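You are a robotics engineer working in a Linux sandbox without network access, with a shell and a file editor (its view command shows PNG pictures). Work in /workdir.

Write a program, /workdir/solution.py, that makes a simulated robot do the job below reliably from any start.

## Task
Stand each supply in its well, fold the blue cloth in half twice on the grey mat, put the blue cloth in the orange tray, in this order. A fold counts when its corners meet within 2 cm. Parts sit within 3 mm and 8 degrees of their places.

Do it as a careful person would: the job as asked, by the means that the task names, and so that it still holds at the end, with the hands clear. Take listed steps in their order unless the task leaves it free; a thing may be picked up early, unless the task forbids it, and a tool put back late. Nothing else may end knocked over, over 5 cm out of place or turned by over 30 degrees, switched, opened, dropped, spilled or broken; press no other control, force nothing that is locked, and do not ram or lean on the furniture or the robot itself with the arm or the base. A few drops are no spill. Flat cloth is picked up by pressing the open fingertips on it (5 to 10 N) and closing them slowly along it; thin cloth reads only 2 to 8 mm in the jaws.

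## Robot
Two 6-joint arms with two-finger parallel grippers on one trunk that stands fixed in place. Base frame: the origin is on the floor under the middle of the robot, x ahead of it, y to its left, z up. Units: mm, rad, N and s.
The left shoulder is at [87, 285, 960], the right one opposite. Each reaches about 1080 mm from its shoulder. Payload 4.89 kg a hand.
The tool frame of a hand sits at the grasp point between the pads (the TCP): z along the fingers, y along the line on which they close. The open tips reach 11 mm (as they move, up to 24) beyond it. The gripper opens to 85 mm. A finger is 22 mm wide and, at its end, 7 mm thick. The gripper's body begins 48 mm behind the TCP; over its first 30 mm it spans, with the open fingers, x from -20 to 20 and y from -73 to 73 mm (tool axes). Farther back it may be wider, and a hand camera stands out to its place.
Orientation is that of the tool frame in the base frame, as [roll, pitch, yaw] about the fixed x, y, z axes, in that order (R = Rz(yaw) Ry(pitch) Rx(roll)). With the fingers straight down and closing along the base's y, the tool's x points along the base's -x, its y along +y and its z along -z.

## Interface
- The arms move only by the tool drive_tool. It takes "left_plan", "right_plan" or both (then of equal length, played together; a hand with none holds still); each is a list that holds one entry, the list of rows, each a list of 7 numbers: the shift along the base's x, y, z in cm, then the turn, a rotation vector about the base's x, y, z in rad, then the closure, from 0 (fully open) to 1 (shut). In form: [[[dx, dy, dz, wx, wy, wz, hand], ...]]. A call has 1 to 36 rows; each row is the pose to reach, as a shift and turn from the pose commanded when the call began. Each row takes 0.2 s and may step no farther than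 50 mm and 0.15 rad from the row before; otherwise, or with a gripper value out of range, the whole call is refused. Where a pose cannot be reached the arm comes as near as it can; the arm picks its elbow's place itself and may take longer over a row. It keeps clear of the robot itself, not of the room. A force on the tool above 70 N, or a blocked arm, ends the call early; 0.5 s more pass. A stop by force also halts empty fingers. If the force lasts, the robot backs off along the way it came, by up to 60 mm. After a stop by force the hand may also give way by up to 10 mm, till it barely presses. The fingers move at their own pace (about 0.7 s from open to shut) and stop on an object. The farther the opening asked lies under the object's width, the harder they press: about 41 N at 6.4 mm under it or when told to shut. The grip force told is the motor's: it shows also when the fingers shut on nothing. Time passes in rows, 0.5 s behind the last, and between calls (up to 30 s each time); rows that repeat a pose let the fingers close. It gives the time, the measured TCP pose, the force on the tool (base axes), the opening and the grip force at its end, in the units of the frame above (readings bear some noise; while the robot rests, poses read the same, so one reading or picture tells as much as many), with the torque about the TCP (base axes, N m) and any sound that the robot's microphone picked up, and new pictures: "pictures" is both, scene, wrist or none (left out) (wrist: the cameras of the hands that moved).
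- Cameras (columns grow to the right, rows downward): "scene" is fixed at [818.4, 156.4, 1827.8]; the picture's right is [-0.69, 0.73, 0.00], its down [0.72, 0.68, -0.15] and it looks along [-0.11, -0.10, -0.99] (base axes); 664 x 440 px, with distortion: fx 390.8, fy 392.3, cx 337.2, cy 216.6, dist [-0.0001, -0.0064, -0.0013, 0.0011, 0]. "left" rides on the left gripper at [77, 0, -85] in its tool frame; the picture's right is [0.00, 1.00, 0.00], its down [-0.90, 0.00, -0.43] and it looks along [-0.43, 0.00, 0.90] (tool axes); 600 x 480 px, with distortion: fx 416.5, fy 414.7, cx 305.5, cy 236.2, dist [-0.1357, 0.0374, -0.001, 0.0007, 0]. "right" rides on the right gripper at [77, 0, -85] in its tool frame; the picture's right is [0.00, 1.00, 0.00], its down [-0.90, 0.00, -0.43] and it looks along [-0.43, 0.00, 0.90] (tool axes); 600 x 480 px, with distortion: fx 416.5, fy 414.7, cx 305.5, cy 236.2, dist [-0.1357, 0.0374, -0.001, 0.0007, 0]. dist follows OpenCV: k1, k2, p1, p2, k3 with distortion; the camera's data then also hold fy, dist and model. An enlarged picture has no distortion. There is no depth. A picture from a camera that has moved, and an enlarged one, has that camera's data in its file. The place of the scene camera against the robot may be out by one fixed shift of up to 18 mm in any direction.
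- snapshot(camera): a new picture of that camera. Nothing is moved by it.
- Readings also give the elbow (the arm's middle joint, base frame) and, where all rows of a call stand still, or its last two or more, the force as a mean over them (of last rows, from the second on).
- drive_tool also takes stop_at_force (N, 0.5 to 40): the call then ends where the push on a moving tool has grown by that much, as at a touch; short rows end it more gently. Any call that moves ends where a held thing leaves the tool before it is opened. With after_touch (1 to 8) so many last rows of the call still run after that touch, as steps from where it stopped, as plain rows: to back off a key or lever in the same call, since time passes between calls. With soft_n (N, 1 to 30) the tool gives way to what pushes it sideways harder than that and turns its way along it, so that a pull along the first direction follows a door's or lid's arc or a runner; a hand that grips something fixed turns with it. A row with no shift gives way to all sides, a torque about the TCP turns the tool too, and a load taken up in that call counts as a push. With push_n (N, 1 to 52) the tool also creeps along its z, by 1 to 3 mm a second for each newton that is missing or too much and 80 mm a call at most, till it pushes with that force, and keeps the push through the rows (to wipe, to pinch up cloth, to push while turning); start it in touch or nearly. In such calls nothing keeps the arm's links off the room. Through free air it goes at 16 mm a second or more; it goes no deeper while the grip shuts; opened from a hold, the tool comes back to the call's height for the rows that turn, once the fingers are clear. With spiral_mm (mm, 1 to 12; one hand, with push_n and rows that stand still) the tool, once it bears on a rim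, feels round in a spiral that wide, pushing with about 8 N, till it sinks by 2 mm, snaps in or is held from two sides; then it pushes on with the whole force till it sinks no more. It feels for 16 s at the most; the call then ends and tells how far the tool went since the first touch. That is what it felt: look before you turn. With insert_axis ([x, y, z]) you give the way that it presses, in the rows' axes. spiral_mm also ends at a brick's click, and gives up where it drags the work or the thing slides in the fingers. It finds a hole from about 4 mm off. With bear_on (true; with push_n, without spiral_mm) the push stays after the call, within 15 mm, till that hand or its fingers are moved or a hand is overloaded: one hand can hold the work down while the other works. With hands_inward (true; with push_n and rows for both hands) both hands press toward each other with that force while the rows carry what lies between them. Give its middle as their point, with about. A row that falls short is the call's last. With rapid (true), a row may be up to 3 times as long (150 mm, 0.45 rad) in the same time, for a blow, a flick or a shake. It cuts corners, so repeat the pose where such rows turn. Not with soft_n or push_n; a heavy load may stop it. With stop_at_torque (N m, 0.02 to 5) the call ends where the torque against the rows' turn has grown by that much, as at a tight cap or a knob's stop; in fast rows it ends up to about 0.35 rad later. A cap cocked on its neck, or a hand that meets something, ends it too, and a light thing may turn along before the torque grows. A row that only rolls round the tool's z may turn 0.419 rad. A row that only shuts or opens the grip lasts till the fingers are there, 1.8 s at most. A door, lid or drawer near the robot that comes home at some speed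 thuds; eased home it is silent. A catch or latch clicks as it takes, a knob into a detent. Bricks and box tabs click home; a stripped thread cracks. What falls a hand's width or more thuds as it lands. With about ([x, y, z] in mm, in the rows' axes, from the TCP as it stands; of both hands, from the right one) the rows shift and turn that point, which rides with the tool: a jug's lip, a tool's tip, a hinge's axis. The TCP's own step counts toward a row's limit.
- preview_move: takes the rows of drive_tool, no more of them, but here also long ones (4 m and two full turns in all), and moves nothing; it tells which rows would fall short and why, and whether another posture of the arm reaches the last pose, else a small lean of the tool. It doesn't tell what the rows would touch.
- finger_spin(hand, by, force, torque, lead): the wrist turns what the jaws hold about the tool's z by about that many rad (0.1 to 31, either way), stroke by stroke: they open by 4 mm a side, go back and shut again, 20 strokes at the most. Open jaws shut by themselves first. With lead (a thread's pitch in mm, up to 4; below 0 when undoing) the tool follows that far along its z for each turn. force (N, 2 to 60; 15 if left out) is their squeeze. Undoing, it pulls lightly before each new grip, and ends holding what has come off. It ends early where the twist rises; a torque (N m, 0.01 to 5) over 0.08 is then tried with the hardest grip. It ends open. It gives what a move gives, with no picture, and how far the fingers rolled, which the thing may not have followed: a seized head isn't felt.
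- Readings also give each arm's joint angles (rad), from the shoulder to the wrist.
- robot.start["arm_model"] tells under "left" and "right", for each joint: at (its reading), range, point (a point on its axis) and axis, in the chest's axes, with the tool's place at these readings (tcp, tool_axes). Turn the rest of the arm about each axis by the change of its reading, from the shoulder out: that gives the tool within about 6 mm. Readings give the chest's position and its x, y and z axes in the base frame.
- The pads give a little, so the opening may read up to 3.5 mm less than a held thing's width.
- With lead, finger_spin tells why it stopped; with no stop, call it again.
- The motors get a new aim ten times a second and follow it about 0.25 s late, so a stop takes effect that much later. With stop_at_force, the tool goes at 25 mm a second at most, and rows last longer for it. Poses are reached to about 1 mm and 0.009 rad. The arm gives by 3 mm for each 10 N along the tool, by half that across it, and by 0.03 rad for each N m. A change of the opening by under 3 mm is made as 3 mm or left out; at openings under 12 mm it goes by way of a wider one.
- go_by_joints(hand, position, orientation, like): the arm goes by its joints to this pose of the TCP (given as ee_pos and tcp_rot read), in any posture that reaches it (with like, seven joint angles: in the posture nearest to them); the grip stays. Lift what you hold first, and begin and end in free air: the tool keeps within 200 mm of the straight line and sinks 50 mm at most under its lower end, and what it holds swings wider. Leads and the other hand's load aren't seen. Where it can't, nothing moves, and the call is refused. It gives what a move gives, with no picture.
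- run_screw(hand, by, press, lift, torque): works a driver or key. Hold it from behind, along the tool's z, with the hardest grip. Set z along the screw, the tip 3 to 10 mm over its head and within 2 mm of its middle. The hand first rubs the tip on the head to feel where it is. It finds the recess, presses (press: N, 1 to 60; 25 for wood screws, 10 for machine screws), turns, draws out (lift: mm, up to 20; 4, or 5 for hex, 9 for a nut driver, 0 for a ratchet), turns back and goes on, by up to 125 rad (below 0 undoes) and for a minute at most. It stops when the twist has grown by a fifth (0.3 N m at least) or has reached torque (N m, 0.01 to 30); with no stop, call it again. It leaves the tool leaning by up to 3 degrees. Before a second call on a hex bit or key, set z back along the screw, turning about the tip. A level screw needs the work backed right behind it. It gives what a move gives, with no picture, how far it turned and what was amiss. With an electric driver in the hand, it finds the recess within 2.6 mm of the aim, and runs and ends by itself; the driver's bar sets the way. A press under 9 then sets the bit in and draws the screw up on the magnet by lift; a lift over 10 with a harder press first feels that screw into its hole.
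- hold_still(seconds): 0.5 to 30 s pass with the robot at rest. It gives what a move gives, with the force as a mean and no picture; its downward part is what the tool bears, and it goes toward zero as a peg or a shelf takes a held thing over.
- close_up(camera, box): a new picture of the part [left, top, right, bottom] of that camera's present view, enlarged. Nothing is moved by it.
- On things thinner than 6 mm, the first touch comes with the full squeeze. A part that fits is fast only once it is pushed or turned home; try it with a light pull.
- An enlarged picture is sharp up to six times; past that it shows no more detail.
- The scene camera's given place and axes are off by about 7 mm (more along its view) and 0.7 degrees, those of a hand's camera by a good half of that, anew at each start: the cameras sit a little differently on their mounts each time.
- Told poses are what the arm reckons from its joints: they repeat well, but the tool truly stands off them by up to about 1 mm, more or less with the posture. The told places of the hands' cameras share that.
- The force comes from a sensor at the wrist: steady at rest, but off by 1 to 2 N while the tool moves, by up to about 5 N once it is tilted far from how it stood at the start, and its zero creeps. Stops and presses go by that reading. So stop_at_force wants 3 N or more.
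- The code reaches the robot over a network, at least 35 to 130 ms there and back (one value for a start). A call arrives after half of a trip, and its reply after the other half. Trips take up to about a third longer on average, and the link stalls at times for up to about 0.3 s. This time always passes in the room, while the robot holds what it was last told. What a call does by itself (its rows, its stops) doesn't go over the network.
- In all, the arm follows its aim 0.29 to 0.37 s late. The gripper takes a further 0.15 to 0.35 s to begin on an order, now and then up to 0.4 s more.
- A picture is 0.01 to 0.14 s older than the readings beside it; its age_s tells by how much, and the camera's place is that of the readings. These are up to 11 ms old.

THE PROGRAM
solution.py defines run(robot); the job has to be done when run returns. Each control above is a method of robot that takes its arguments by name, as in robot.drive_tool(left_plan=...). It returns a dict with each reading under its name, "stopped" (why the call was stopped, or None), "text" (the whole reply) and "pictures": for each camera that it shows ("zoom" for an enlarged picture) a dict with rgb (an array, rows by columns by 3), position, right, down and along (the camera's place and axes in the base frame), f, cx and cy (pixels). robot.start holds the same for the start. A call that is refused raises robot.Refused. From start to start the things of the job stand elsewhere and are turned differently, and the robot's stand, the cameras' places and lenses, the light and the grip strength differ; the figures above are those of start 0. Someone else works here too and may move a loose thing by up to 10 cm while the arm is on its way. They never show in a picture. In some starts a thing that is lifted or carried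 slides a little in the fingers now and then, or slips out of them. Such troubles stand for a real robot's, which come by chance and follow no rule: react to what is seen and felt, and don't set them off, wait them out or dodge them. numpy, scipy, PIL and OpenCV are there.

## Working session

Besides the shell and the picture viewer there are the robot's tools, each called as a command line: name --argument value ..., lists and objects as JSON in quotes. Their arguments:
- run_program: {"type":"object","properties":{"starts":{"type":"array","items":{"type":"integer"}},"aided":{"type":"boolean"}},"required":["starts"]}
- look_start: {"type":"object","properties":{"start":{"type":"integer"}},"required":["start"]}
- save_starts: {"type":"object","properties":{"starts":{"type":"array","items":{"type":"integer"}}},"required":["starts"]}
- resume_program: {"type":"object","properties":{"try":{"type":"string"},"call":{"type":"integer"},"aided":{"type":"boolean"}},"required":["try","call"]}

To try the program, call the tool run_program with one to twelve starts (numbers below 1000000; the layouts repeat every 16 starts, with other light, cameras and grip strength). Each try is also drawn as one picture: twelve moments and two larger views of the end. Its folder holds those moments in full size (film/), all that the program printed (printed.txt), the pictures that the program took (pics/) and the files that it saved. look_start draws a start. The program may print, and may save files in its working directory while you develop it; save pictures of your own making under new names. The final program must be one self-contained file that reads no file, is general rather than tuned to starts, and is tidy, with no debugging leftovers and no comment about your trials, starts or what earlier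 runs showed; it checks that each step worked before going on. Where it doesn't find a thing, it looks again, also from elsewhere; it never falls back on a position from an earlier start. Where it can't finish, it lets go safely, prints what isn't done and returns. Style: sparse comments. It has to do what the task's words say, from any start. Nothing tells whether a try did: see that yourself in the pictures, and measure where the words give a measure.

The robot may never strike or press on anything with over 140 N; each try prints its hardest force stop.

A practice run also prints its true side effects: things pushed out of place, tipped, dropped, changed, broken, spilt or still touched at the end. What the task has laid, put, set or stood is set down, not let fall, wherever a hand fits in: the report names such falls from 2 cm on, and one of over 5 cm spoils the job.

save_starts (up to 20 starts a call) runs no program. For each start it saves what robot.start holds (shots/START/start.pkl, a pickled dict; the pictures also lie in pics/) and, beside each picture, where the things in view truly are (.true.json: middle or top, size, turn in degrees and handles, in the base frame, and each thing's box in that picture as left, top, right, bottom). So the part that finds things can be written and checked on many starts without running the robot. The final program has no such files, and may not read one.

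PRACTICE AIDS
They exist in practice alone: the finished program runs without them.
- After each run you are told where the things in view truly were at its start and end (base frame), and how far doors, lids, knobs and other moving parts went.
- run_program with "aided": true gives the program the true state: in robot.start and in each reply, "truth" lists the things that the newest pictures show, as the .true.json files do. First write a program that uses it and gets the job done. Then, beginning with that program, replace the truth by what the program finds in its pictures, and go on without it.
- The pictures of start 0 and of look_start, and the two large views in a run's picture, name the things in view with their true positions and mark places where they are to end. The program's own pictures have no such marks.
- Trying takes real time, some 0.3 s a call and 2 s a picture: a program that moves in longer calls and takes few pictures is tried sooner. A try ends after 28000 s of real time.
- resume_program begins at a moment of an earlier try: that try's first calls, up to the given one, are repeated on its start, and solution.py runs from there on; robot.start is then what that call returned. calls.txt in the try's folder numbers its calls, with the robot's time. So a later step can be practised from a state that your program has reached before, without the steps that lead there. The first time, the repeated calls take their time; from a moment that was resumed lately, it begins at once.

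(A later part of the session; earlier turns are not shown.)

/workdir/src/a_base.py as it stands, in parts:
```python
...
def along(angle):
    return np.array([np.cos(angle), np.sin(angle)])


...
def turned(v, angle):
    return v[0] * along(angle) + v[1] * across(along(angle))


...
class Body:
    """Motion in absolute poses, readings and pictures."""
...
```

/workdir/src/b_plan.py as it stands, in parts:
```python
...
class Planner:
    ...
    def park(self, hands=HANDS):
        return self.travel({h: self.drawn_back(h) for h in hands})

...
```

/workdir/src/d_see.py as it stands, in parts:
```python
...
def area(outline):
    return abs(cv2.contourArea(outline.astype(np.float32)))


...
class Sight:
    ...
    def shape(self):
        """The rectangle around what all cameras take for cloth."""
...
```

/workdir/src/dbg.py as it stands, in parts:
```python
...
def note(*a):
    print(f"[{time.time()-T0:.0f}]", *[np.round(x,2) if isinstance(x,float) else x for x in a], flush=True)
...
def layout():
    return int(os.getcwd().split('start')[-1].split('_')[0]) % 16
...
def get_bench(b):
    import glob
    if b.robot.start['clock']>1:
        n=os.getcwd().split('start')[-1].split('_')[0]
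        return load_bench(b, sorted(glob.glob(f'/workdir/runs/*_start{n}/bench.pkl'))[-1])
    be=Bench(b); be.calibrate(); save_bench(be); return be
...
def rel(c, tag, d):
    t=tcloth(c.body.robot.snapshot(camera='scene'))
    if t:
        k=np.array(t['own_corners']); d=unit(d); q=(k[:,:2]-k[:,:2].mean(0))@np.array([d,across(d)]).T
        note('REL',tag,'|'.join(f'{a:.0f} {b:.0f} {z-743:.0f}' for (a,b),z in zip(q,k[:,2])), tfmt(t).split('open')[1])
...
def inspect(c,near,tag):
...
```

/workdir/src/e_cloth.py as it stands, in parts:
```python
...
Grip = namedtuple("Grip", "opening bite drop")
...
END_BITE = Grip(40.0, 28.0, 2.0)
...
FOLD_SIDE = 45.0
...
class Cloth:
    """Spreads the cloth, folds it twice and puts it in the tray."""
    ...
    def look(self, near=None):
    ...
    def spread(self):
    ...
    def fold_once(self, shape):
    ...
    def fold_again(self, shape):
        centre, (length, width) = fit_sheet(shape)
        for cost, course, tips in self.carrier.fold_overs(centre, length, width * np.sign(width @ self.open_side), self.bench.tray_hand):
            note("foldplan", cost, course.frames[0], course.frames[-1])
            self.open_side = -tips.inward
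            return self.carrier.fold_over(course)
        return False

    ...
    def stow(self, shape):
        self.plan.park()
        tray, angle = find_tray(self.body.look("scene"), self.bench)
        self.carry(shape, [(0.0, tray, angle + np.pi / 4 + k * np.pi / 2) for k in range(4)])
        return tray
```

```bash
cd /workdir && cat src/b_plan.py src/c_room.py
```

```text
# ---------------------------------------------------------------- planning

# Where a hand is wanted, with the lean along and across its yaw that it would like. With level, the lean
# across is kept. With a stroke, the fingertips' lower edge comes to the point by that way along the surface.
Wish = namedtuple("Wish", "point yaw tilt level stroke", defaults=((0.0, 0.0), False, None))
PAD_HALF_WIDTH = 10.0


class Planner:
    """Finds leans and ways that are in reach and keep clear of the table, the things and the other arm."""

    def __init__(self, body, table):
        self.body = body
        self.table = table
        self.things = np.zeros((0, 4))
        self.random = np.random.default_rng(0)

    def clear(self, hand, pose, spare=12.0):
        """The arm's balls if it can take the pose, else None."""
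        arm = self.body.arm[hand]
        if arm.spare(pose) < spare:
            return None
        balls = arm.balls(pose)
        if (balls[:-9, 2] - balls[:-9, 3]).min() < self.table + 25:
            return None
        return balls if gap(balls, self.things) > 0 else None

    def choices(self, hand, wish, before):
        """Yields cost, pose and balls of the leans that the arm can take, cheapest first."""
        way = along(wish.yaw)
        more = np.array(list(product(np.arange(-7, 8) * 0.09, [0.0] if wish.level else np.arange(-5, 6) * 0.14)))
        leans = (more + wish.tilt) @ [way, across(way)]
        costs = more ** 2 @ [3.0, 1.0] + (0 if before is None else 0.3 * ((leans - before[4:]) ** 2).sum(1))
        for i in np.argsort(costs):
            pose, size = make_pose(wish.point, wish.yaw, leans[i]), norm(leans[i])
            if size > 0.85:
                continue
            poses = [pose]
            if wish.stroke is not None:
                tilt = leans[i] @ way
                pose = shifted(pose, PAD_HALF_WIDTH * at(way * np.clip(tilt / 0.3, -0.7, 0.7), abs(tilt)))
                poses = [pose, shifted(pose, -wish.stroke)]
            balls = [self.clear(hand, p) for p in poses]
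            if all(b is not None for b in balls):
                yield costs[i], pose, np.vstack(balls)

    def frame(self, wishes, before=None):
        """The cheapest poses for the wishes, with their cost. A hand with no wish is drawn back."""
        sources = [self.choices(h, wishes[h], before and before[h]) if h in wishes
                   else iter([(0.0, None, self.body.arm[h].balls(self.drawn_back(h)))]) for h in HANDS]
        lists = [[], []]
        for count in (1, 14):
            for found, source in zip(lists, sources):
                found += islice(source, count)
                if not found:
                    return np.inf, None
            for pair in sorted(product(*lists), key=lambda pair: pair[0][0] + pair[1][0]):
                if gap(pair[0][2], pair[1][2]) > 14:
                    poses = {h: choice[1] for h, choice in zip(HANDS, pair) if h in wishes}
                    if before is None or self.passable(before, poses):
                        return pair[0][0] + pair[1][0], poses
        return np.inf, None

    def frames(self, steps, before=None, limit=np.inf):
        total, frames = 0.0, []
        for wishes in steps:
            cost, before = self.frame(wishes, before)
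            total += cost
            if total >= limit:
                return np.inf, None
            frames.append(before)
        return total, frames

    def passable(self, start, end):
        start, end = {**self.body.aim, **start}, {**self.body.aim, **end}
        count = int(max(norm((end[h] - start[h]) * [1, 1, 1, 120, 250, 250]) for h in HANDS) / 35) + 2
        least = min(6.0, gap(*(self.body.arm[h].balls(start[h]) for h in HANDS)))
        for part in np.arange(count, 0, -1) / count:
            balls = [self.clear(h, start[h] + (end[h] - start[h]) * part, 4.0) for h in HANDS]
            if any(b is None for b in balls) or gap(*balls) < least:
                return False
        return True

    def routes(self, start, goal):
        high = [{h: raised(f[h], max(0.0, self.table + 190 - f[h][2])) for h in goal} for f in (start, goal)]
        drawn = {h: self.drawn_back(h) for h in goal}
        yield from ([], high[1:], high[:1], high)
        for h, k in product(goal, repeat=2):
            yield [high[0], {**high[0], h: high[1][h]}, high[1]]
            yield [high[0], {**high[0], h: drawn[h]}, drawn, {**drawn, k: high[1][k]}, high[1]]
        for _ in range(150):
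            yield [{h: f[h] + (drawn[h] - f[h]) * self.random.random(6) * self.random.random() for h in goal} for f in high]

    def travel(self, goal, opening=None):
        """Takes empty hands to the goal: straight if that is clear, else higher up or by a detour."""
        body = self.body
        for _ in range(3):
            start = {h: body.aim[h] for h in goal}
            for route in self.routes(start, goal):
                if all(self.passable(a, b) for a, b in zip([start] + route, route + [goal])):
                    if not body.follow(*route, goal, opening=opening, dwell=1):
                        return True
                    break
            note("TRAVEL TROUBLE", body.state["text"][:200], start, goal)
            for hand in goal:
                body.move(hand, shifted(body.aim[hand], at(50 * unit((self.drawn_back(hand) - body.aim[hand])[:2]), 25)))
        return False

    def approach(self, frame, opening):
        """Brings the hands to the frame; a hand that has no part in it is drawn back."""
        return self.travel({h: frame[h] if h in frame else self.drawn_back(h) for h in HANDS}, opening)

    def drawn_back(self, hand):
        return make_pose(self.body.arm[hand].base + [430.0, 0.0, 80.0], 0.0)

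    def park(self, hands=HANDS):
        return self.travel({h: self.drawn_back(h) for h in hands})

    def camera_pose(self, hand, target, bearing, slant, distance, above=0.0, roll=0.0):
        """A pose from which the hand camera sees the target, that angle above the picture's middle."""
        sight = at(along(bearing) * np.sin(slant), -np.cos(slant))
        pose = make_pose(np.zeros(3), bearing, along(bearing) * (slant + above - CAMERA_TILT))
        axes = tool_frame(pose)[1]
        pose[:3] = target - distance * sight - axes @ CAMERA_PLACE + TIP * axes[:, 2]
        return self.body.arm[hand].unwound(pose)


# ---------------------------------------------------------------- the bench

USUAL_TABLE_HEIGHT = 740.0
MAT_HALF = np.array([175.0, 180.0])
MAT_THICKNESS = 2.0


def balanced(rgb, white):
    """Shares of red, green and blue, with the given colour as neutral."""
    rgb = (np.asarray(rgb, np.float32) + 2) / (white + 2)
    return rgb / rgb.sum(-1, keepdims=True)


def blobs(mask, least=1):
    """The mask's connected parts, largest first."""
    count, labels, stats, _ = cv2.connectedComponentsWithStats(mask.astype(np.uint8))
    order = sorted(range(1, count), key=lambda i: -stats[i, cv2.CC_STAT_AREA])
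    return [labels == i for i in order if stats[i, cv2.CC_STAT_AREA] >= least]


def find_mat(view, z):
    """Middle and direction of the dark square on the light table."""
    centre = view.on_level(view.c, z)
    best = (0.0, None, None)
    for angle in heading(centre) + np.radians(np.arange(-45, 45, 2.0)):
        grid = Grid(centre, 750, 5.0, angle)
        grey = np.log(view.sample(at(grid.points, z)).min(-1) + 10)
        sides = []
        for axis, sign in product((0, 1), (1, -1)):
            rise = np.roll(grey, -2 * sign, 1 - axis) - np.roll(grey, 2 * sign, 1 - axis)
            rise = ndimage.uniform_filter1d(np.clip(rise, -0.3, 0.6), 64, axis)
            sides.append(np.roll(rise, -sign * int(MAT_HALF[axis] / grid.step), 1 - axis))
        score = cv2.blur(np.mean(sides, 0), (3, 3))
        row, column = np.unravel_index(score.argmax(), score.shape)
        if score[row, column] > best[0]:
            best = (score[row, column], grid.points[row, column], angle)
    score, middle, angle = best
    if score < 0.36:
        return None
    return middle, heading(middle) + wrap(angle - heading(middle), np.pi / 2)


def mat_edges(view, middle, angle, z, search):
    """Pixels on each side of the mat, as {side: pixels}."""
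    found = {}
    out = np.arange(-search - 6, search + 6.1, 0.5)
    spots = np.linspace(-160, 160, 41)
    for side in range(4):
        normal = along(angle + side * np.pi / 2)
        foot = middle + normal * MAT_HALF[side % 2] + np.outer(spots, across(normal))
        points = at(foot[:, None] + out[:, None] * normal, z)
        rgb = sum(view.sample(points + at(across(normal) * k, 0)) for k in (-2, -1, 0, 1, 2)) / 5
        grey = ndimage.gaussian_filter1d(rgb.mean(-1), 2.5, axis=1)
        rise = np.gradient(grey, axis=1)
        peak = 12 + rise[:, 12:-12].argmax(1)
        rows = np.arange(len(spots))
        inner, outer = rgb[rows, peak - 11], rgb[rows, peak + 11]
        ratio = outer.mean(1) / (inner.mean(1) + 1)
        good = (ratio > 1.45) & (ratio < 3.2) & (abs(balanced(inner, outer) - 1 / 3).max(1) < 0.06)
        good &= view.shows(points[rows, peak - 11]) & view.shows(points[rows, peak + 11])
        a, b, c = (rise[rows, peak + k] for k in (-1, 0, 1))
        offset = out[peak] + np.clip(0.25 * (a - c) / np.minimum(a - 2 * b + c, -1e-6), -0.5, 0.5)
        agree = np.zeros(len(spots), bool)
        for i, j in combinations(np.flatnonzero(good)[::2], 2):
            line = offset[i] + (offset[j] - offset[i]) * (spots - spots[i]) / (spots[j] - spots[i])
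            near = good & (abs(offset - line) < 0.9)
            agree = near if near.sum() > agree.sum() else agree
        if agree.sum() >= 9:
            found[side] = view.project(at(foot + offset[:, None] * normal, z))[agree]
    return found


def adjust(views, mat, height_doubt):
    """Fits the mat (x, y, z, angle, half sides) and each camera's mounting error to the mat's edges."""
    cameras = sorted({view.camera for view in views})
    doubt = [60.0, 60.0, height_doubt, 0.1, 0.3, 0.3]
    for camera in cameras:
        doubt += [14.0] * 3 + [0.012] * 3 if camera == "scene" else [3.5] * 3 + [0.006] * 3
    doubt = np.array(doubt)
    first = np.r_[mat, np.zeros(6 * len(cameras))]

    def unpack(x):
        values = first + x * doubt
        errors = dict(zip(cameras, values[6:].reshape(-1, 6)))
        return values[:6], errors, [View(v.picture, v.camera, errors[v.camera]) for v in views]

    def misses(x):
        fit, _, moved = unpack(x)
        return np.concatenate([
            (view.on_level(pixels, fit[2]) - fit[:2]) @ along(fit[3] + side * np.pi / 2) - fit[4 + side % 2]
            for view, sides in zip(moved, edges) for side, pixels in sides.items()])

    x = np.zeros(len(first))
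    for search in (34, 10, 4):
        fit, _, moved = unpack(x)
        edges = [mat_edges(view, fit[:2], fit[3], fit[2], search) for view in moved]
        if not any(edges):
            raise Failure("the mat's edges are not visible")
        x = optimize.least_squares(lambda x: np.r_[misses(x) / 0.8, x], x, loss="soft_l1", f_scale=2.0).x
    return unpack(x)[:2] + (float(np.median(abs(misses(x)))),)


class Bench:
    """Where the mat and the table are, and from where they are watched."""

    def __init__(self, body):
        self.body = body
        self.plan = Planner(body, USUAL_TABLE_HEIGHT)
        self.z = USUAL_TABLE_HEIGHT + MAT_THICKNESS
        self.scene = body.look("scene")
        found = find_mat(self.scene, self.z)
        if found is None:
            self.plan.park()
            self.scene = body.look("scene")
            found = find_mat(self.scene, self.z)
        if found is None:
            raise Failure("the mat was not found")
        self.middle, self.angle = found
        self.posts = self.lookouts()

    @property
    def table(self):
        return self.z - MAT_THICKNESS

    def square(self, centre, half, z):
        return at([centre + turned(np.multiply(s, half), self.angle) for s in product((-1, 1), repeat=2)], z)

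    def shade(self, balls, points):
        """The share of the points that the balls hide from the scene camera."""
        sights = points - self.scene.pos
        sights /= np.linalg.norm(sights, axis=1, keepdims=True)
        centres = balls[:, :3] - self.scene.pos
        apart = (centres ** 2).sum(1) - (sights @ centres.T) ** 2
        return float((apart < (balls[:, 3] + 15) ** 2).any(1).mean())

    def lookouts(self):
        """A pose for each hand that looks at the mat without hiding it."""
        area = at(Grid(self.middle, 210, 35.0, self.angle).points.reshape(-1, 2), self.z)
        lists = []
        for hand in HANDS:
            arm = self.body.arm[hand]
            straight = heading(self.middle - arm.base[:2]) + 0.3 * np.sign(arm.offset)
            found = []
            for swing, slant in product(np.arange(-5, 6) * 0.2, (0.5, 0.62, 0.75)):
                pose = self.plan.camera_pose(hand, at(self.middle, self.z), straight + swing, slant, 490, 0.1)
                balls = self.plan.clear(hand, pose, 25)
                if balls is not None:
                    found.append((30 * self.shade(balls, area) + swing ** 2 + 2 * slant, pose, balls))
            lists.append(found)
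        for pair in sorted(product(*lists), key=lambda pair: pair[0][0] + pair[1][0]):
            if gap(pair[0][2], pair[1][2]) > 110:
                return {h: choice[1] for h, choice in zip(HANDS, pair)}
        raise Failure("the hands cannot look at the mat")

    def stand_back(self):
        if not self.plan.travel(self.posts, FULL_OPENING):
            raise Failure("the arms cannot get clear")

    def calibrate(self):
        """Views the mat from several sides and corrects the cameras by it."""
        body, plan = self.body, self.plan
        self.stand_back()
        self.watch = [self.scene] + [body.look(h) for h in HANDS]
        views = [body.enlarge(self.scene, self.square(self.middle, 195, self.z))] + self.watch[1:]
        if QUICK: return self.refit(views, 0.5)
        self.refit(views, 40.0)
        for hand in HANDS:
            for swings in ((1.9, 1.6, 1.3, 1.0, 0.7, 0.4), (-1.9, -1.6, -1.3, -1.0, -0.7, -0.4)):
                for swing, slant in product(swings, (0.35, 0.2, 0.5)):
                    target = at(self.middle - 40 * along(self.angle), self.z)
                    pose = plan.camera_pose(hand, target, self.posts[hand][3] + swing, slant, 400, 0.05)
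                    balls = plan.clear(hand, pose)
                    other = body.arm[OTHER[hand]].balls(body.aim[OTHER[hand]])
                    if balls is not None and gap(balls, other) > 40 and plan.travel({hand: pose}):
                        body.grip([hand], FULL_OPENING)
                        views.append(body.look(hand))
                        break
            self.stand_back()
        self.views = views
        self.refit(views, 40.0)

    def refit(self, views, height_doubt):
        mat, errors, miss = adjust(views, np.r_[self.middle, self.z, self.angle, MAT_HALF], height_doubt)
        note("mat", mat, miss, errors)
        if miss > 1.0:
            raise Failure("the cameras do not agree on the mat")
        self.middle, self.z, self.angle = mat[:2], mat[2], mat[3]
        self.plan.table = self.table
        self.body.error.update(errors)
        self.scene = View(self.scene.picture, "scene", errors["scene"])
        self.white = {view.camera: self.mat_colour(view) for view in views}

    def mat_colour(self, view):
        points = at(Grid(self.middle, 150, 6.0, self.angle).points, self.z)
        return np.median(view.sample(points)[view.shows(points)], 0)
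```

```bash
cd /workdir && cat src/e_cloth.py
```

```text
# ---------------------------------------------------------------- handling the cloth

# A pinch: where the fingers meet, the heading they close along, the heading that is to lie along the line
# of the hands, and how the hand moves while it closes.
Hold = namedtuple("Hold", "point axis way stroke", defaults=(None, np.zeros(2)))

# With a bite, one finger pins the cloth that far from its edge. The other, lower by drop, scrapes the edge up to it.
Grip = namedtuple("Grip", "opening bite drop")
RIDGE = Grip(48.0, 0.0, 0.0)
END_BITE = Grip(40.0, 28.0, 2.0)
STACK_BITE = Grip(70.0, 55.0, 4.5)

# The cloth ends as a rectangle of width and length that begins margin before the line of the hands.
# It is drawn over the mat by drag; with a span, the hands are first parted about that far, till it is taut.
Job = namedtuple("Job", "grip width length margin drag span")
SPREAD = Job(RIDGE, SIDE, SIDE, 20.0, 30.0, 190.0)
TRIANGLE = Job(RIDGE, 320.0, 177.0, 0.0, 30.0, 285.0)
DRAW_OUT = Job(RIDGE, 130.0, 310.0, 15.0, 0.0, None)
FIRST_FOLD = Job(RIDGE, SIDE, SIDE / 2, 17.0, 50.0, None)
CARRY = Job(STACK_BITE, 177.0, 177.0, 45.0, 0.0, None)
Course = namedtuple("Course", "holds steps frames angle")
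CORNER_INSET = 24.0
FOLD_SIDE = 45.0
FOLD_LEAN = 0.7
FOLD_OVER = 5.0


def centre_line(centre, length, width):
    """Holds on the line that halves a sheet; length and width lead from its middle to the middles of its sides."""
    width = width * np.sign(cross(width, length))
    return [Hold(centre + sign * (width - 16 * unit(width)), heading(length), heading(length) - np.pi / 2)
            for sign in (-1, 1)]


def corner_hold(point, inward, inset, turn=np.pi / 2):
    """A hold across a corner; turn is the angle from the line of the hands to the corner's inward direction."""
    return Hold(point[:2] + inset * unit(inward), heading(inward) + np.pi / 2, heading(inward) - turn)


def edge_hold(point, inward, grip):
    inward = unit(inward)
    return Hold(point + grip.bite * inward, heading(inward), heading(inward) - np.pi / 2, grip.opening / 2 * inward)


class Carrier:
    """Pinches the cloth, lifts it and lays it down again."""

    def __init__(self, bench):
        self.bench, self.body, self.plan = bench, bench.body, bench.plan
        self.z = bench.z + 2
        self.retakes = {}

    def grasps(self, holds, grip, hands=HANDS):
        """Ways for the hands to take the holds, as cost and poses in the holds' order."""
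        found = []
        for order, flips in product(permutations(hands, len(holds)), product((1, -1), repeat=len(holds))):
            wishes = {}
            for hand, hold, flip in zip(order, holds, flips):
                pose = self.body.arm[hand].unwound(make_pose(at(hold.point, self.z), hold.axis + flip * np.pi / 2))
                wishes[hand] = Wish(pose[:3], pose[3], (0.0, -flip * grip.drop / grip.opening), True, hold.stroke)
            cost, frame = self.plan.frame(wishes)
            if frame:
                found.append((cost, {h: frame[h] for h in order}))
        return found

    def places(self, job):
        """Cost, middle and direction of the spots on the mat where the cloth can lie."""
        found = []
        for turn, x, y in product(np.arange(8) * np.pi / 4, (-100, -70, -40, -10, 30), (-30, 0, 30)):
            half = np.max([abs(turned([job.length / 2, sign * job.width / 2], turn)) for sign in (1, -1)], 0)
            centre, angle = self.bench.middle + turned([x, y], self.bench.angle), self.bench.angle + turn
            hem = [[*centre + turned([job.length / 2 + job.drag, side], angle), self.z + 40, 25]
                   for side in np.linspace(-0.5, 0.5, 7) * job.width]
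            if (abs(np.array([x, y])) + half < MAT_HALF - 8).all() and gap(np.array(hem), self.plan.things) > 0:
                found.append(((abs(x + 10) + abs(y)) / 500 + 0.02 * abs(wrap(turn)), centre, angle))
        return sorted(found, key=lambda place: place[0])

    def sweep(self, holds, grasp, job, centre, angle):
        """Wishes that lift the holds, bring them over the spot and lay the cloth down behind them."""
        points = np.array([pose[:2] for pose in grasp.values()])
        middle, chord = points.mean(0), points[-1] - points[0]
        first = heading(chord) if len(holds) == 2 else holds[0].way
        turn = wrap(angle - np.pi / 2 - first)
        hang = job.length - 0.6 * job.margin
        line = centre - along(angle) * (job.length / 2 - job.margin)
        top = line + along(angle) * (hang + job.drag)

        def step(centre, part, apart, height, level=False):
            return {h: Wish(at(centre + sign * apart / 2 * along(first + part * turn), pose[2] + height),
                            pose[3] + part * (turn - wrap(hold.way - first)),
                            (pose[4:] @ along(pose[3]), 0.0), level)
                    for (h, pose), hold, sign in zip(grasp.items(), holds, (-1, 1))}

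        close = np.clip(norm(chord) - 30, 95, job.span - 60) if job.span else norm(chord)
        span = job.span or close
        return [step(middle, 0, (close + norm(chord)) / 2, 50), step(middle, 0, close, hang),
                step((middle + top) / 2, 0.5, close, hang + 25), step(top, 1, close, hang + 25),
                step(top, 1, span, hang + 25), step(top, 1, span, hang - 12 - 0.1 * job.drag),
                step((top + line) / 2, 1, span, hang * 0.42), step(line, 1, span, 7, True)]

    def fold_overs(self, centre, length, width, carrier):
        """Ways to turn one end of a strip onto the other, as cost, course and the corner where all tips end.

        Length leads from the strip's middle to an end, width to its open side.
        """
        found = []
        for half in (length, -length):
            way = across(unit(width)) * np.sign(cross(width, half))
            side = width - FOLD_SIDE * unit(width)
            hold = edge_hold(centre - half + side, way, END_BITE)
            path = 2 * half - (2 * END_BITE.bite - FOLD_OVER) * way
            tips = Corner(centre + half + width, -unit(unit(half) + unit(width)), 1.0)
            after = self.grasps([edge_hold(tips.point, tips.inward, STACK_BITE)], STACK_BITE, [carrier])
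            for cost, grasp in self.grasps([hold], END_BITE):
                (hand, pose), = grasp.items()
                tilt, back = pose[4:] @ along(pose[3]), -way @ across(along(pose[3]))
                steps = [{hand: Wish(pose[:3] + at(part * path, 12 + height * norm(path)), pose[3],
                                     (tilt, back * FOLD_LEAN * part))}
                         for part, height in ((0.04, 0.04), (0.25, 0.25), (0.5, 0.32), (0.8, 0.22), (1.0, 0.0))]
                more, frames = self.plan.frames(steps, grasp)
                if frames:
                    cost += more + min([c for c, _ in after], default=2.0)
                    found.append((cost, Course([hold], steps, [grasp] + frames, heading(way)), tips))
        return sorted(found, key=lambda fold: fold[0])

    def retake_cost(self, job, centre, angle):
        """How hard the next fold is to make there."""
        key = (job, *centre, angle)
        if key not in self.retakes and job in (SPREAD, FIRST_FOLD):
            length, width = along(angle) * job.length / 2, across(along(angle)) * job.width / 2
            if job is SPREAD:
                ways = [way for halves in permutations((length, width))
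                        for way in self.grasps(centre_line(centre, *halves), RIDGE)]
            else:
                ways = self.fold_overs(centre, width, length, self.bench.tray_hand)
            self.retakes[key] = min([way[0] for way in ways], default=3.0)
        return self.retakes.get(key, 0.0)

    def course(self, options, job, places=None):
        """The cheapest course from one of the sets of holds to one of the places."""
        least, best = np.inf, None
        grasps = sorted(((*grasp, holds) for holds in options for grasp in self.grasps(holds, job.grip)),
                        key=lambda grasp: grasp[0])
        for cost, centre, angle in (places or self.places(job)) if grasps else ():
            for more, grasp, holds in grasps:
                steps = self.sweep(holds, grasp, job, centre, angle)
                limit = 2 * (least - cost - more)
                if limit > 0 and self.plan.frames(steps[-1:], None, limit)[1]:
                    total, frames = self.plan.frames(steps, grasp, limit)
                    total = cost + more + total / 2 + (self.retake_cost(job, centre, angle) if frames else 0)
                    if total < least:
                        least, best = total - 0.05, Course(holds, steps, [grasp] + frames, angle)
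        note("plan", job[1:3], least, *([(h, p.round(2)) for h, p in f.items()] for f in (best.frames if best else [])[::8]))
        return best

    def pinch(self, course, grip):
        """Presses the open fingertips down and closes them slowly along the surface."""
        body, frame = self.body, course.frames[0]
        strokes = {h: hold.stroke for h, hold in zip(frame, course.holds)}
        first = {h: shifted(frame[h], -strokes[h]) for h in frame}
        if not self.plan.approach({h: raised(first[h], 70) for h in frame}, grip.opening):
            return False
        if not body.follow({h: raised(first[h], 8 - tip_retreat(grip.opening)) for h in frame}, speed=110):
            parts = np.r_[np.zeros(6), np.linspace(0, 1, int(grip.opening / 4) + 1), 1]
            body.play({h: [shifted(body.aim[h], part * strokes[h]) for part in parts[:-1]] for h in frame},
                      {h: grip.opening * (1 - parts[1:]) for h in frame}, push_n=8)
            rep(body, "pinch", frame)
            body.follow({h: raised(body.aim[h], 14) for h in frame}, speed=40, opening=0)
            if self.held(frame):
                return True
        self.release(frame)
        return False

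    def held(self, hands):
        return all(self.body.width(h) > 0.8 for h in hands)

    def release(self, hands):
        self.body.grip(hands, 15, 30, 45, 60)
        self.body.follow({h: raised(self.body.aim[h], 70) for h in hands}, speed=120)

    def stretch(self, course):
        """Parts the hands till the cloth is taut; gives the frames that lay it down at that span."""
        body, frame = self.body, course.frames[5]
        first, second = frame.values()
        ways = {h: sign * unit(second[:3] - first[:3]) for h, sign in zip(frame, (-1, 1))}
        wide = {h: shifted(frame[h], 20 * ways[h]) for h in frame}
        body.follow(frame, *[wide] * self.plan.passable(frame, wide), speed=12, stop_at_force=3.5)
        rep(body, "taut", frame)
        extra = np.mean([(body.aim[h] - frame[h])[:3] @ ways[h] for h in frame]) - 3
        note("extra", extra)
        steps = [{h: wish._replace(point=wish.point + extra * ways[h]) for h, wish in step.items()}
                 for step in course.steps[4:]]
        frames = self.plan.frames(steps, {h: body.aim[h] for h in frame})[1] if extra > -25 else None
        if frames is None and extra < 0:
            body.grip([max(frame, key=body.width)], 40, 60)
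        return frames or course.frames[5:]

    def lay(self, course, job):
        """Runs a course; tells whether the cloth was held all the way."""
        body, frames = self.body, course.frames
        hands = list(frames[0])
        if not self.pinch(course, job.grip):
            return False
        if body.follow(*frames[1:5], speed=110, dwell=3):
            rep(body, "STOPPED", hands)
            self.plan.travel(frames[4])
        rep(body, "up", hands)
        frames = self.stretch(course) if job.span and self.held(hands) else frames[5:]
        if body.follow(*frames, speed=90, dwell=1):
            rep(body, "STOPPED", hands)
            body.follow(frames[-1], speed=90)
        rep(body, "down", hands)
        held = self.held(hands)
        self.release(hands)
        return held

    def fold_over(self, course):
        """Turns the held end over, then lets it unroll over the lower finger and strokes it out."""
        body = self.body
        (hand, last), = course.frames[-1].items()
        if not self.pinch(course, END_BITE):
            return False
        if body.follow(*course.frames[1:], speed=70, dwell=1):
            rep(body, "STOPPED", [hand])
            self.release([hand])
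            return False
        rep(body, "over", [hand])
        way, up = along(course.angle), tool_frame(last)[1][:, 1]
        up = up * np.sign(-up[:2] @ way)
        openings = np.linspace(10, 60, 6)
        body.play({hand: [shifted(last, up * opening / 2) for opening in openings]}, {hand: openings})
        body.move(hand, shifted(body.aim[hand], at(45 * way, 8)), shifted(body.aim[hand], at(60 * way, 80)), speed=70)
        return True

    def tug(self, ends, amount):
        """Presses on two corners and draws them apart."""
        body, way = self.body, unit(ends[1] - ends[0])
        holds = [Hold(end + sign * amount / 2 * way, heading(way) + np.pi / 2, None, sign * amount / 2 * way)
                 for end, sign in zip(ends, (-1, 1))]
        for _, frame in sorted(self.grasps(holds, RIDGE), key=lambda grasp: grasp[0]):
            strokes = {h: hold.stroke for h, hold in zip(frame, holds)}
            if self.plan.approach({h: shifted(frame[h], at(-strokes[h], 60)) for h in frame}, 30):
                body.follow({h: raised(body.aim[h], -55) for h in frame}, speed=110)
                parts = np.r_[np.zeros(6), np.linspace(0, 1, int(amount / 8) + 4), 1]
                body.play({h: [shifted(body.aim[h], part * strokes[h]) for part in parts] for h in frame},
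                          {h: 30 + 5 * parts for h in frame}, push_n=4)
                rep(body, "tugged", frame)
                body.follow({h: raised(body.aim[h], 60) for h in frame}, speed=110)
                return True
        return False

    def slide(self, start, goal):
        """Presses on the cloth at one point and draws it to the other."""
        body = self.body
        yaw = self.bench.angle + wrap(heading(start - goal) - self.bench.angle, np.pi)
        plans = [self.plan.frames([{h: Wish(at(p, self.z), yaw, level=True)} for p in (start, goal)]) for h in HANDS]
        frames = min(plans, key=lambda plan: plan[0])[1]
        if frames:
            (hand, pose), = frames[0].items()
            if self.plan.approach({hand: raised(pose, 90)}, 60):
                body.move(hand, raised(pose, 8), speed=100)
                body.grip([hand], *[60] * 4, push_n=4)
                body.move(hand, raised(frames[1][hand], body.aim[hand][2] - self.z), speed=60, push_n=4)
                rep(body, "slid", [hand])
                body.move(hand, raised(body.aim[hand], 90), speed=120)


class Cloth:
    """Spreads the cloth, folds it twice and puts it in the tray."""

    def __init__(self, bench):
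        self.bench, self.body, self.plan = bench, bench.body, bench.plan
        self.carrier = Carrier(bench)
        self.z = self.carrier.z
        self.open_side = np.zeros(2)

    def look(self, near=None):
        bench = self.bench
        bench.stand_back()
        near = bench.middle if near is None else near
        views = [self.body.enlarge(view, bench.square(near, 200, self.z)) for view in bench.watch]
        sight = Sight(views, bench.white, near, self.z)
        if not sight.views:
            raise Failure("the cloth was not found")
        seen(self, views, sight, near)
        return sight

    def moves(self, sight, shape):
        """Ways to open the cloth further, as promise, holds and job."""
        corners = [corner for corner in sight.corners()[:5] if corner.quality > 0.3]
        note("corners", *[(c.point.round(), round(heading(c.inward), 2), round(c.quality, 2)) for c in corners])
        far = shape.outline[np.linalg.norm(shape.outline - shape.centre, axis=1).argmax()]
        found = [(0.05, [corner_hold(far, shape.centre - far, 34)], DRAW_OUT)]
        found += [(0.1 * c.quality, [corner_hold(c.point, c.inward, 34)], DRAW_OUT) for c in corners]
        for a, b in permutations(corners, 2):
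            start, end = (np.linalg.norm(shape.outline - c.point[:2], axis=1).argmin() for c in (a, b))
            way, chord = (end - start) % len(shape.outline), (b.point - a.point)[:2]
            if 100 < norm(chord) < SIDE + 14 and way < 380:
                job, turns, promise = SPREAD, (np.pi / 4, 3 * np.pi / 4), 1 / (1 + ((way - 240) / 80) ** 2)
            elif norm(chord) > SIDE + 25:
                job, turns, promise = TRIANGLE, (0.0, np.pi), 0.15 * (area(shape.outline) < 0.45 * SIDE ** 2)
            else:
                continue
            holds = [corner_hold(c.point, c.inward, CORNER_INSET, turn) for c, turn in zip((a, b), turns)]
            found.append((promise * a.quality * b.quality, holds, job))
        return found

    def open_further(self, sight, shape, tries):
        moves = [(promise * np.exp(min(0.1 * tries, 0.7) * self.plan.random.normal()), holds, job)
                 for promise, holds, job in self.moves(sight, shape)]
        moves.sort(key=lambda move: -move[0])
        spots = Grid(self.bench.middle, 75, 15.0, self.bench.angle).points[2:-2].reshape(-1, 2)
        handy = spots[cdist(spots, [arm.base[:2] for arm in self.body.arm.values()]).max(1).argmin()]
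        middle = shape.outline.mean(0)
        for promise, holds, job in moves:
            if promise < 0.5 * moves[0][0] and norm(middle - handy) > 40:
                return self.carrier.slide(middle, handy)
            course = self.carrier.course([holds], job)
            if course:
                note("MOVE", promise, job[1:3], [h.point.round() for h in holds])
                return self.carrier.lay(course, job)
        raise Failure("the cloth lies out of reach")

    def square_up(self, corners, slack):
        """Draws out the side or diagonal that falls short the most; False if none does."""
        sides = np.linalg.norm(corners - np.roll(corners, -1, 0), axis=1)
        diagonals = np.linalg.norm(corners[:2] - corners[2:], axis=1)
        needs = [(SIDE + 1 - side, i, (i + 1) % 4) for i, side in enumerate(sides)]
        needs += [(max(diagonals.mean(), (SIDE + 1) * np.sqrt(2)) - length, i, i + 2) for i, length in enumerate(diagonals)]
        inner = corners + 0.23 * (corners.mean(0) - corners)
        note("QUAD", sides.round(), diagonals.round())
        return any(need > 3 + slack and self.carrier.tug(inner[[i, j]], need + OVER) for need, i, j in sorted(needs, reverse=True))

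    def spread(self):
        tugs = 0
        for tries in range(MAXT):
            sight = self.look()
            shape = sight.shape()
            if tries == MAXT - 1:
                return shape
            if area(shape.outline) > 0.78 * SIDE ** 2:
                corners = quadrangle(shape)
                if tugs < 4 and self.square_up(corners, tugs / 2):
                    tugs += 1
                    continue
                blunt = cdist(corners, shape.outline).min(1)
                note("blunt", blunt.round(), area(shape.outline) / SIDE ** 2)
                if area(shape.outline) > 0.97 * SIDE ** 2 and blunt.max() < 16:
                    return shape
            self.open_further(sight, shape, tries)
            tugs = 0
        raise Failure("the cloth could not be spread")

    def fold_once(self, shape):
        centre, halves = fit_sheet(shape, SIDE)
        lines = [centre_line(centre, sign * length, width) for length, width in permutations(halves) for sign in (1, -1)]
        course = self.carrier.course(lines, FIRST_FOLD)
        if course is None:
            return False
        self.open_side = along(course.angle)
        return self.carrier.lay(course, FIRST_FOLD)

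    def fold_again(self, shape):
        centre, (length, width) = fit_sheet(shape)
        for cost, course, tips in self.carrier.fold_overs(centre, length, width * np.sign(width @ self.open_side), self.bench.tray_hand):
            note("foldplan", cost, course.frames[0], course.frames[-1])
            self.open_side = -tips.inward
            return self.carrier.fold_over(course)
        return False

    def carry(self, shape, places):
        """Takes the folded cloth by its four tips, so that they stay together."""
        centre, halves = fit_sheet(shape)
        diagonal = np.sign(halves @ self.open_side) @ halves
        course = self.carrier.course([[edge_hold(centre + diagonal, -diagonal, STACK_BITE)]], CARRY, places)
        if course is None:
            return False
        self.open_side = -along(course.angle)
        return self.carrier.lay(course, CARRY)

    def stow(self, shape):
        self.plan.park()
        tray, angle = find_tray(self.body.look("scene"), self.bench)
        self.carry(shape, [(0.0, tray, angle + np.pi / 4 + k * np.pi / 2) for k in range(4)])
        return tray
```

```bash
cd /workdir && cat src/d_see.py src/dbg.py src/exp.py src/logwrap.py; cat sm.sh build.sh; cat variants.txt
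```

```text
# ---------------------------------------------------------------- seeing the cloth

SIDE = 250.0
TRAY_SIDE = 200.0
TRAY_HEIGHT = 20.0
Corner = namedtuple("Corner", "point inward quality")
Shape = namedtuple("Shape", "centre angle sides fill outline")


def blueness(view, white):
    shares = balanced(cv2.GaussianBlur(view.rgb.astype(np.float32), (0, 0), 0.8) + 4, white)
    return shares[..., 2] - shares[..., 0]


def cloth_outline(view, white, near, z):
    """The cloth's silhouette in pixels, or None."""
    mask = cv2.resize(blueness(view, white), None, fx=3, fy=3, interpolation=cv2.INTER_CUBIC) > 0.11
    mask = cv2.morphologyEx(mask.astype(np.uint8), cv2.MORPH_CLOSE, np.ones((5, 5), np.uint8))
    for contour in sorted(cv2.findContours(mask, cv2.RETR_EXTERNAL, cv2.CHAIN_APPROX_NONE)[0],
                          key=cv2.contourArea, reverse=True)[:4]:
        pixels = (contour[:, 0] - 1) / 3
        outline = view.on_level(pixels, z)
        if area(outline) > 2500 and norm(outline.mean(0) - near) < 300:
            return pixels
    return None


def area(outline):
    return abs(cv2.contourArea(outline.astype(np.float32)))


def evenly(outline):
    """The outline anticlockwise, with a point each millimetre."""
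    outline = ndimage.gaussian_filter1d(outline, 2.0, axis=0, mode="wrap")
    if cv2.contourArea(outline.astype(np.float32), True) < 0:
        outline = outline[::-1]
    closed = np.vstack([outline, outline[:1]])
    way = np.r_[0, np.cumsum(np.linalg.norm(np.diff(closed, axis=0), axis=1))]
    return np.stack([np.interp(np.arange(0, way[-1]), way, column) for column in closed.T], -1)


def cross(a, b):
    return a[..., 0] * b[..., 1] - a[..., 1] * b[..., 0]


def tips(outline):
    """Pointed places of an even outline: apex, the two edges' directions and bluntness."""
    ahead, behind = np.roll(outline, -7, 0) - outline, outline - np.roll(outline, 7, 0)
    bend = np.arctan2(cross(behind, ahead), (ahead * behind).sum(1))
    found = []
    for i in np.flatnonzero((bend > 0.55) & (bend == ndimage.maximum_filter1d(bend, 13, mode="wrap"))):
        lines = []
        for sign in (1, -1):
            points = outline[(i + sign * np.arange(3, 19)) % len(outline)]
            _, spread, axes = np.linalg.svd(points - points.mean(0))
            lines.append((points.mean(0), axes[0] * np.sign(axes[0] @ (points[-1] - points[0])), spread[1] / 4))
        (p, u, crooked_u), (q, v, crooked_v) = lines
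        if cross(u, v) > 0.25:
            apex = p + u * cross(q - p, v) / cross(u, v)
            blunt = np.linalg.norm(outline - apex, axis=1).min() * norm(u - v)
            found.append((apex, u, v, blunt + 3 * (crooked_u + crooked_v)))
    return found


def beyond(points, centre, halves):
    """How far the points lie outside a parallelogram (negative inside); halves lead to the middles of its sides."""
    normals = np.linalg.inv(halves)
    return ((abs((points - centre) @ normals) - 1) / np.linalg.norm(normals, axis=0)).max(-1)


def fit_sheet(shape, side=None):
    """Middle and halves of the parallelogram that most of the outline runs along, with equal sides if given."""
    def halves(x):
        return np.array([half if side is None else unit(half) * side / 2 for half in x[2:].reshape(2, 2)])

    axes = np.array([along(shape.angle), across(along(shape.angle))])
    shifts = [np.zeros(2)] if side is None else [(side - shape.sides) / 2 * s for s in product((-1, 1), repeat=2)]
    fits = [optimize.least_squares(lambda x: beyond(shape.outline[::3], x[:2], halves(x)),
                                   np.r_[shape.centre + shift @ axes, (axes * shape.sides[:, None] / 2).ravel()],
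                                   loss="cauchy", f_scale=2.5) for shift in shifts]
    x = min(fits, key=lambda fit: fit.cost).x
    return x[:2], halves(x)


def meeting(rays):
    """The point nearest to the rays, each an origin and a direction."""
    flats = [np.eye(len(way)) - np.outer(unit(way), unit(way)) for _, way in rays]
    return np.linalg.lstsq(sum(flats), sum(flat @ origin for flat, (origin, _) in zip(flats, rays)), rcond=None)[0]


def quadrangle(shape):
    """Where the corners of a nearly flat sheet belong, going by the edges that lead to each."""
    centre, halves = fit_sheet(shape)
    shares = (shape.outline - centre) @ np.linalg.inv(halves)
    corners = []
    for signs in np.array([(1, 1), (-1, 1), (-1, -1), (1, -1)]):
        edges = []
        for out, on in permutations((shares * signs).T):
            points = shape.outline[(on > 0.1 * out) & (on < 0.75 * out)].astype(np.float32)
            edges.append(cv2.fitLine(points, cv2.DIST_HUBER, 0, 0.01, 0.01).reshape(2, 2)[::-1])
        corners.append(meeting(edges))
    return np.array(corners)


class Sight:
    """The cloth as several cameras see it at one time."""

    def __init__(self, views, whites, near, z):
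        self.z = z
        seen = [(view, cloth_outline(view, whites[view.camera], near, z)) for view in views]
        self.views = [view for view, pixels in seen if pixels is not None]
        self.outlines = [evenly(view.on_level(pixels, z)) for view, pixels in seen if pixels is not None]

    def shape(self):
        """The rectangle around what all cameras take for cloth."""
        grid = Grid(self.outlines[0].mean(0), 260, 1.0)
        votes = []
        for view, outline in zip(self.views, self.outlines):
            inside = cv2.fillPoly(np.zeros(grid.points.shape[:2], np.uint8), [np.int32(grid.cell(outline).round())], 1)
            votes.append(np.where(view.shows(at(grid.points, self.z)), 4 * inside.astype(int) - 3, 0))
        mask = (sum(votes) > 0).astype(np.uint8)
        contour = max(cv2.findContours(mask, cv2.RETR_EXTERNAL, cv2.CHAIN_APPROX_NONE)[0], key=len)
        outline = evenly(grid.place(contour[:, 0]))
        centre, sides, degrees = cv2.minAreaRect(outline.astype(np.float32))
        angle = np.radians(degrees + 90 * (sides[1] > sides[0]))
        return Shape(np.array(centre), angle, np.sort(sides)[::-1], area(outline) / np.prod(sides), outline)

    def corners(self):
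        """Corners of the silhouette on which at least two cameras agree, best first."""
        marks = [(view, *tip) for view, outline in zip(self.views, self.outlines) for tip in tips(outline)
                 if view.shows(at(tip[0], self.z), 12)]
        found = []
        for group in (*combinations(marks, 3), *combinations(marks, 2)):
            if len({mark[0] for mark in group}) < len(group):
                continue
            rays = [(view.pos, at(apex, self.z) - view.pos) for view, apex, *_ in group]
            point = meeting(rays)
            height = point[2] - self.z
            if not -9 < height < 45 or max(norm(np.cross(point - o, unit(way))) for o, way in rays) > 2 * len(group) - 1:
                continue
            inward = unit(sum(unit(u + v) * unit(way)[2] ** 8 for (_, _, u, v, _), (_, way) in zip(group, rays)))
            quality = sum(np.exp(-((np.arccos(u @ v) - 1.62) / 0.5) ** 2) / (1 + (blunt / 5) ** 2)
                          for _, _, u, v, blunt in group)
            found.append(Corner(point, inward, quality / (1 + (max(height, 0) / 40) ** 2)))
        kept = []
        for corner in sorted(found, key=lambda corner: -corner.quality):
            if all(norm(corner.point - other.point) > 15 for other in kept):
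                kept.append(corner)
        return kept


def orange(view, bench, grid):
    shares = balanced(view.sample(at(grid.points, bench.table + TRAY_HEIGHT)), bench.white[view.camera])
    return (shares[..., 0] > 0.47) & (shares[..., 1] > shares[..., 2] + 0.04)


def find_tray(view, bench):
    """Middle and direction of the tray, or None."""
    grid = Grid(bench.middle, 600, 2.0, bench.angle)
    for blob in blobs(orange(view, bench, grid), 2000):
        centre, sides, degrees = cv2.minAreaRect(grid.points[blob].astype(np.float32))
        note("tray", centre, sides, degrees)
        if abs(np.subtract(sides, TRAY_SIDE)).max() < 14:
            return np.array(centre), np.radians(degrees)
    return None

import time, pickle, os
T0 = time.time()
np.set_printoptions(precision=3, suppress=True, linewidth=200)
def note(*a):
    print(f"[{time.time()-T0:.0f}]", *[np.round(x,2) if isinstance(x,float) else x for x in a], flush=True)
def tthing(state, name):
    for t in state.get('truth') or []:
        if t['name'] == name: return t
def tcloth(state): return tthing(state,'blue cloth')
def rep(b, tag, hands=HANDS):
    s = b.state
    t = tcloth(s)
    extra = [l for l in s['text'].split('\n') if not any(l.startswith(k) for k in ('clock','left_','right_','chest','left joints','right joints'))]
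    f=lambda v,n=0: ' '.join(f'{x:.{n}f}' for x in v)
    print(f"[{time.time()-T0:.0f}|{s.get('clock')}] {tag}:", *[f"{h[0].upper()}({f(b.pose(h)[:3],1)};{f(b.pose(h)[3:],2)}) F({f(s[h+'_ft_force'],1)}) w{s[h+'_gripper_width']}" for h in hands], *[e[:28] if 'as much' in e else e[:200] for e in extra], ('|'.join(f(c) for c in t['own_corners']), t['lies_open'], t['top_z']) if t and 'own_corners' in t else t or '', flush=True)
def fix_start(robot):
    if 'arm_model' not in robot.start:
        robot.start['arm_model'] = pickle.load(open('/workdir/shots/0/start.pkl','rb'))['arm_model']
def layout():
    return int(os.getcwd().split('start')[-1].split('_')[0]) % 16
NKEEP=[0]
def keep(tag, obj):
    NKEEP[0]+=1
    pickle.dump(obj, open(f'k{NKEEP[0]:03d}_{tag}.pkl','wb'))
def vdump(b, views): return [(v.picture, v.camera, b.error[v.camera]) for v in views]
QUICK=False
def peek(be, cams=('scene',)):
    for c in cams:
        if c=='scene': be.body.enlarge(be.scene, be.square(be.middle, 200, be.z))
        else: be.body.look(c)
def tr(b):
    t=tcloth(b.robot.snapshot(camera='scene')) if b.robot.start.get('truth') else None
    if t: note('TRUE', '|'.join(' '.join(f'{x:.0f}' for x in c) for c in t['own_corners']), t['lies_open'], t['top_z'])
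def save_bench(be):
    d={k:v for k,v in be.__dict__.items() if k not in('body','plan','scene','watch','views')}
    pickle.dump((d, vdump(be.body,be.watch), be.body.error), open('bench.pkl','wb'))
def load_bench(b, path):
    d,w,e=pickle.load(open(path,'rb'))
    be=Bench.__new__(Bench); be.__dict__.update(d); be.body=b; b.error.update(e); be.plan=Planner(b,be.table)
    be.watch=[View(*x) for x in w]; be.scene=be.watch[0]; return be
def get_bench(b):
    import glob
    if b.robot.start['clock']>1:
        n=os.getcwd().split('start')[-1].split('_')[0]
        return load_bench(b, sorted(glob.glob(f'/workdir/runs/*_start{n}/bench.pkl'))[-1])
    be=Bench(b); be.calibrate(); save_bench(be); return be
def variant():
    q=open('/workdir/variants.txt').read().strip().split('\n')
    open('/workdir/variants.txt','w').write('\n'.join(q[1:] or q))
    note('VARIANT',q[0]); return eval('dict('+q[0]+')')
def gaps(b):
    c=np.array(tcloth(b.robot.snapshot(camera='scene'))['own_corners']); note('GAPS', *[f'{i}{j}:{norm(c[i]-c[j]):.0f}' for i,j in combinations(range(4),2)])
def seen(c, views, sight, near):
    b=c.body; t=tcloth(b.robot.snapshot(camera='scene')) if b.robot.start.get('truth') else None
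    keep("look", (vdump(b, views), c.bench.white, near, c.z, t, c.open_side))
    sh=sight.shape()
    note(f'SEEN k{NKEEP[0]}', sh.centre.round(), sh.sides.round(), round(area(sh.outline)/62500,2), tfmt(t))
def tfmt(t):
    if not t: return ''
    c=np.array(t['own_corners'])
    return '|'.join(' '.join(f'{x:.0f}' for x in k) for k in c)+f" open {t['lies_open']} gaps "+' '.join(f'{norm(c[i]-c[j]):.0f}' for i,j in ((0,1),(2,3),(0,3),(1,2),(0,2),(1,3)))
def rel(c, tag, d):
    t=tcloth(c.body.robot.snapshot(camera='scene'))
    if t:
        k=np.array(t['own_corners']); d=unit(d); q=(k[:,:2]-k[:,:2].mean(0))@np.array([d,across(d)]).T
        note('REL',tag,'|'.join(f'{a:.0f} {b:.0f} {z-743:.0f}' for (a,b),z in zip(q,k[:,2])), tfmt(t).split('open')[1])
LEAD1=0.;LEAD2=2.
MAXT=5
def inspect(c,near,tag):
    be=c.bench;b=c.body
    be.plan.park(); vs=[b.enlarge(be.scene,be.square(near,110,be.z))]
    S=Sight(vs,be.white,near,c.z+4); sh=S.shape(); m,hv=fit_sheet(sh); K=m+np.sign(hv@c.open_side)@hv
    for sl,sw,h in product((.8,.65,.5),(0,.4,-.4,.8,-.8,1.2,-1.2),HANDS[::-1]):
        pose=be.plan.camera_pose(h,at(K,c.z),heading(-c.open_side)+sw,sl,220,0.1)
        if pose[2]>790 and be.plan.clear(h,pose) is not None and be.plan.approach({h:pose},85):
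            b.grip([h],85); v=b.look(h); vs.append(b.enlarge(v,be.square(K,45,c.z))); break
    keep(tag,(vdump(b,vs),be.white,near,c.z,tcloth(b.robot.snapshot(camera='scene')),c.open_side))
    return sh

QUICK=True
def run(robot):
    global FLIP, FOLD_SIDE, END_BITE
    b = Body(robot)
    be = get_bench(b); be.tray_hand='right'
    be.plan.things=np.array([[*be.middle+turned([30,y],be.angle),790,45] for y in (230,280,330,380,430)])
    c = Cloth(be); k=layout()
    FLIP=k%2; FOLD_SIDE=(35,45,55)[k%3]; d=(22,28)[k//2%2]; END_BITE=Grip(d+12.,d,2.); note('VAR',FLIP,FOLD_SIDE,d)
    sh=c.spread()
    if area(sh.outline)<.88*62500 or not c.fold_once(sh): return
    sh=c.look().shape(); rel(c,'F1',c.open_side)
    if sh.sides[1]>145 or not c.fold_again(sh): return
    sh=c.look().shape(); rel(c,'F2',c.open_side)
    inspect(c,sh.centre,'quarter')
    tray=c.stow(sh); be.plan.park(); rel(c,'TRAY',c.open_side)
    inspect(c,tray,'tray')

_run = run
def run(robot):
    import sys, traceback
    keep = sys.stdout
    sys.stdout = open('log.txt', 'w', buffering=1)
    fix_start(robot)
    try:
        _run(robot)
    except Exception:
        traceback.print_exc(file=sys.stdout); traceback.print_exc(file=keep)
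    finally:
        sys.stdout = keep
#!/bin/bash
# summary of a run number
cd /workdir; for r in $(ls -d runs/$1_start* | sort -V); do echo "== $r"; grep -E "VAR|REL|MOVE|STOPPED|TROUBLE|slid|SEEN|Error|Failure|extra" $r/log.txt | sed -E 's/^\[[0-9|.]+\] //; s/array//g' | awk '{ if ($1=="MOVE") {printf "%s ", ($3=="(250.0,"?"S":($3=="(320.0,"?"T":"D"))} else if ($1=="STOPPED:") {printf "! "} else if ($1=="extra") {printf "e%d ",$2} else if ($1=="slid:") {printf "slide "} else if ($1=="SEEN") {match($0,/open [0-9.]+/); printf "(%s) ", substr($0,RSTART+5,RLENGTH-5)} else if ($1=="TRAVEL") {printf "TT "} else print substr($0,1,120) }'; echo; done
#!/bin/bash
cd /workdir/src && cat "$@" > ../solution.py && python3 -m py_compile ../solution.py && date
d=42,s=0,ang=.785,lean=.7,d2=36,drop2=4
```

```bash
cd /workdir && cat > src/exp.py <<'EOF'

QUICK=True
MAXT=8
OVER=4
def run(robot):
    global OVER, FOLD_SIDE, END_BITE
    b = Body(robot)
    be = get_bench(b); be.tray_hand='right'
    be.plan.things=np.array([[*be.middle+turned([30,y],be.angle),790,45] for y in (230,280,330,380,430)])
    c = Cloth(be); k=layout()
    OVER=(3,7)[k//4%2]; FOLD_SIDE=(45,60)[k%2]; d=(32,40)[k//2%2]; END_BITE=Grip(d+14.,d,3.); note('VAR',OVER,FOLD_SIDE,d)
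    sh=c.spread()
    rel(c,'FLAT',along(be.angle))
    if area(sh.outline)<.88*62500 or not c.fold_once(sh): return
    sh=c.look().shape(); rel(c,'F1',c.open_side)
    if sh.sides[1]>145 or not c.fold_again(sh): return
    sh=c.look().shape(); rel(c,'F2',c.open_side)
    inspect(c,sh.centre,'quarter')
    tray=c.stow(sh); be.plan.park(); rel(c,'TRAY',c.open_side)
    inspect(c,tray,'tray')
EOF
cat > sm.sh <<'EOF'
#!/bin/bash
# summary of a run number
cd /workdir; for r in $(ls -d runs/$1_start* | sort -V); do echo "== $r"; grep -E "VAR|REL|MOVE|STOPPED|TROUBLE|slid|SEEN|Error|Failure|extra|QUAD|tugged|blunt" $r/log.txt | sed -E 's/^\[[0-9|.]+\] //; s/array//g' | awk '{ if ($1=="MOVE") {printf "%s ", ($3=="(250.0,"?"S":($3=="(320.0,"?"T":"D"))} else if ($1=="STOPPED:") {printf "! "} else if ($1=="extra") {printf "e%d ",$2} else if ($1=="slid:") {printf "slide "} else if ($1=="tugged:") {printf "TUG "} else if ($1=="QUAD"||$1=="blunt") {gsub(/\. /," "); printf "%s ",$0} else if ($1=="SEEN") {match($0,/open [0-9.]+/); printf "(%s) ", substr($0,RSTART+5,RLENGTH-5)} else if ($1=="TRAVEL") {printf "TT "} else print substr($0,1,120) }'; echo; done
EOF
./build.sh a_base.py b_plan.py c_room.py d_see.py e_cloth.py dbg.py exp.py logwrap.py
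```

```text
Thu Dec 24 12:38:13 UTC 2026
```

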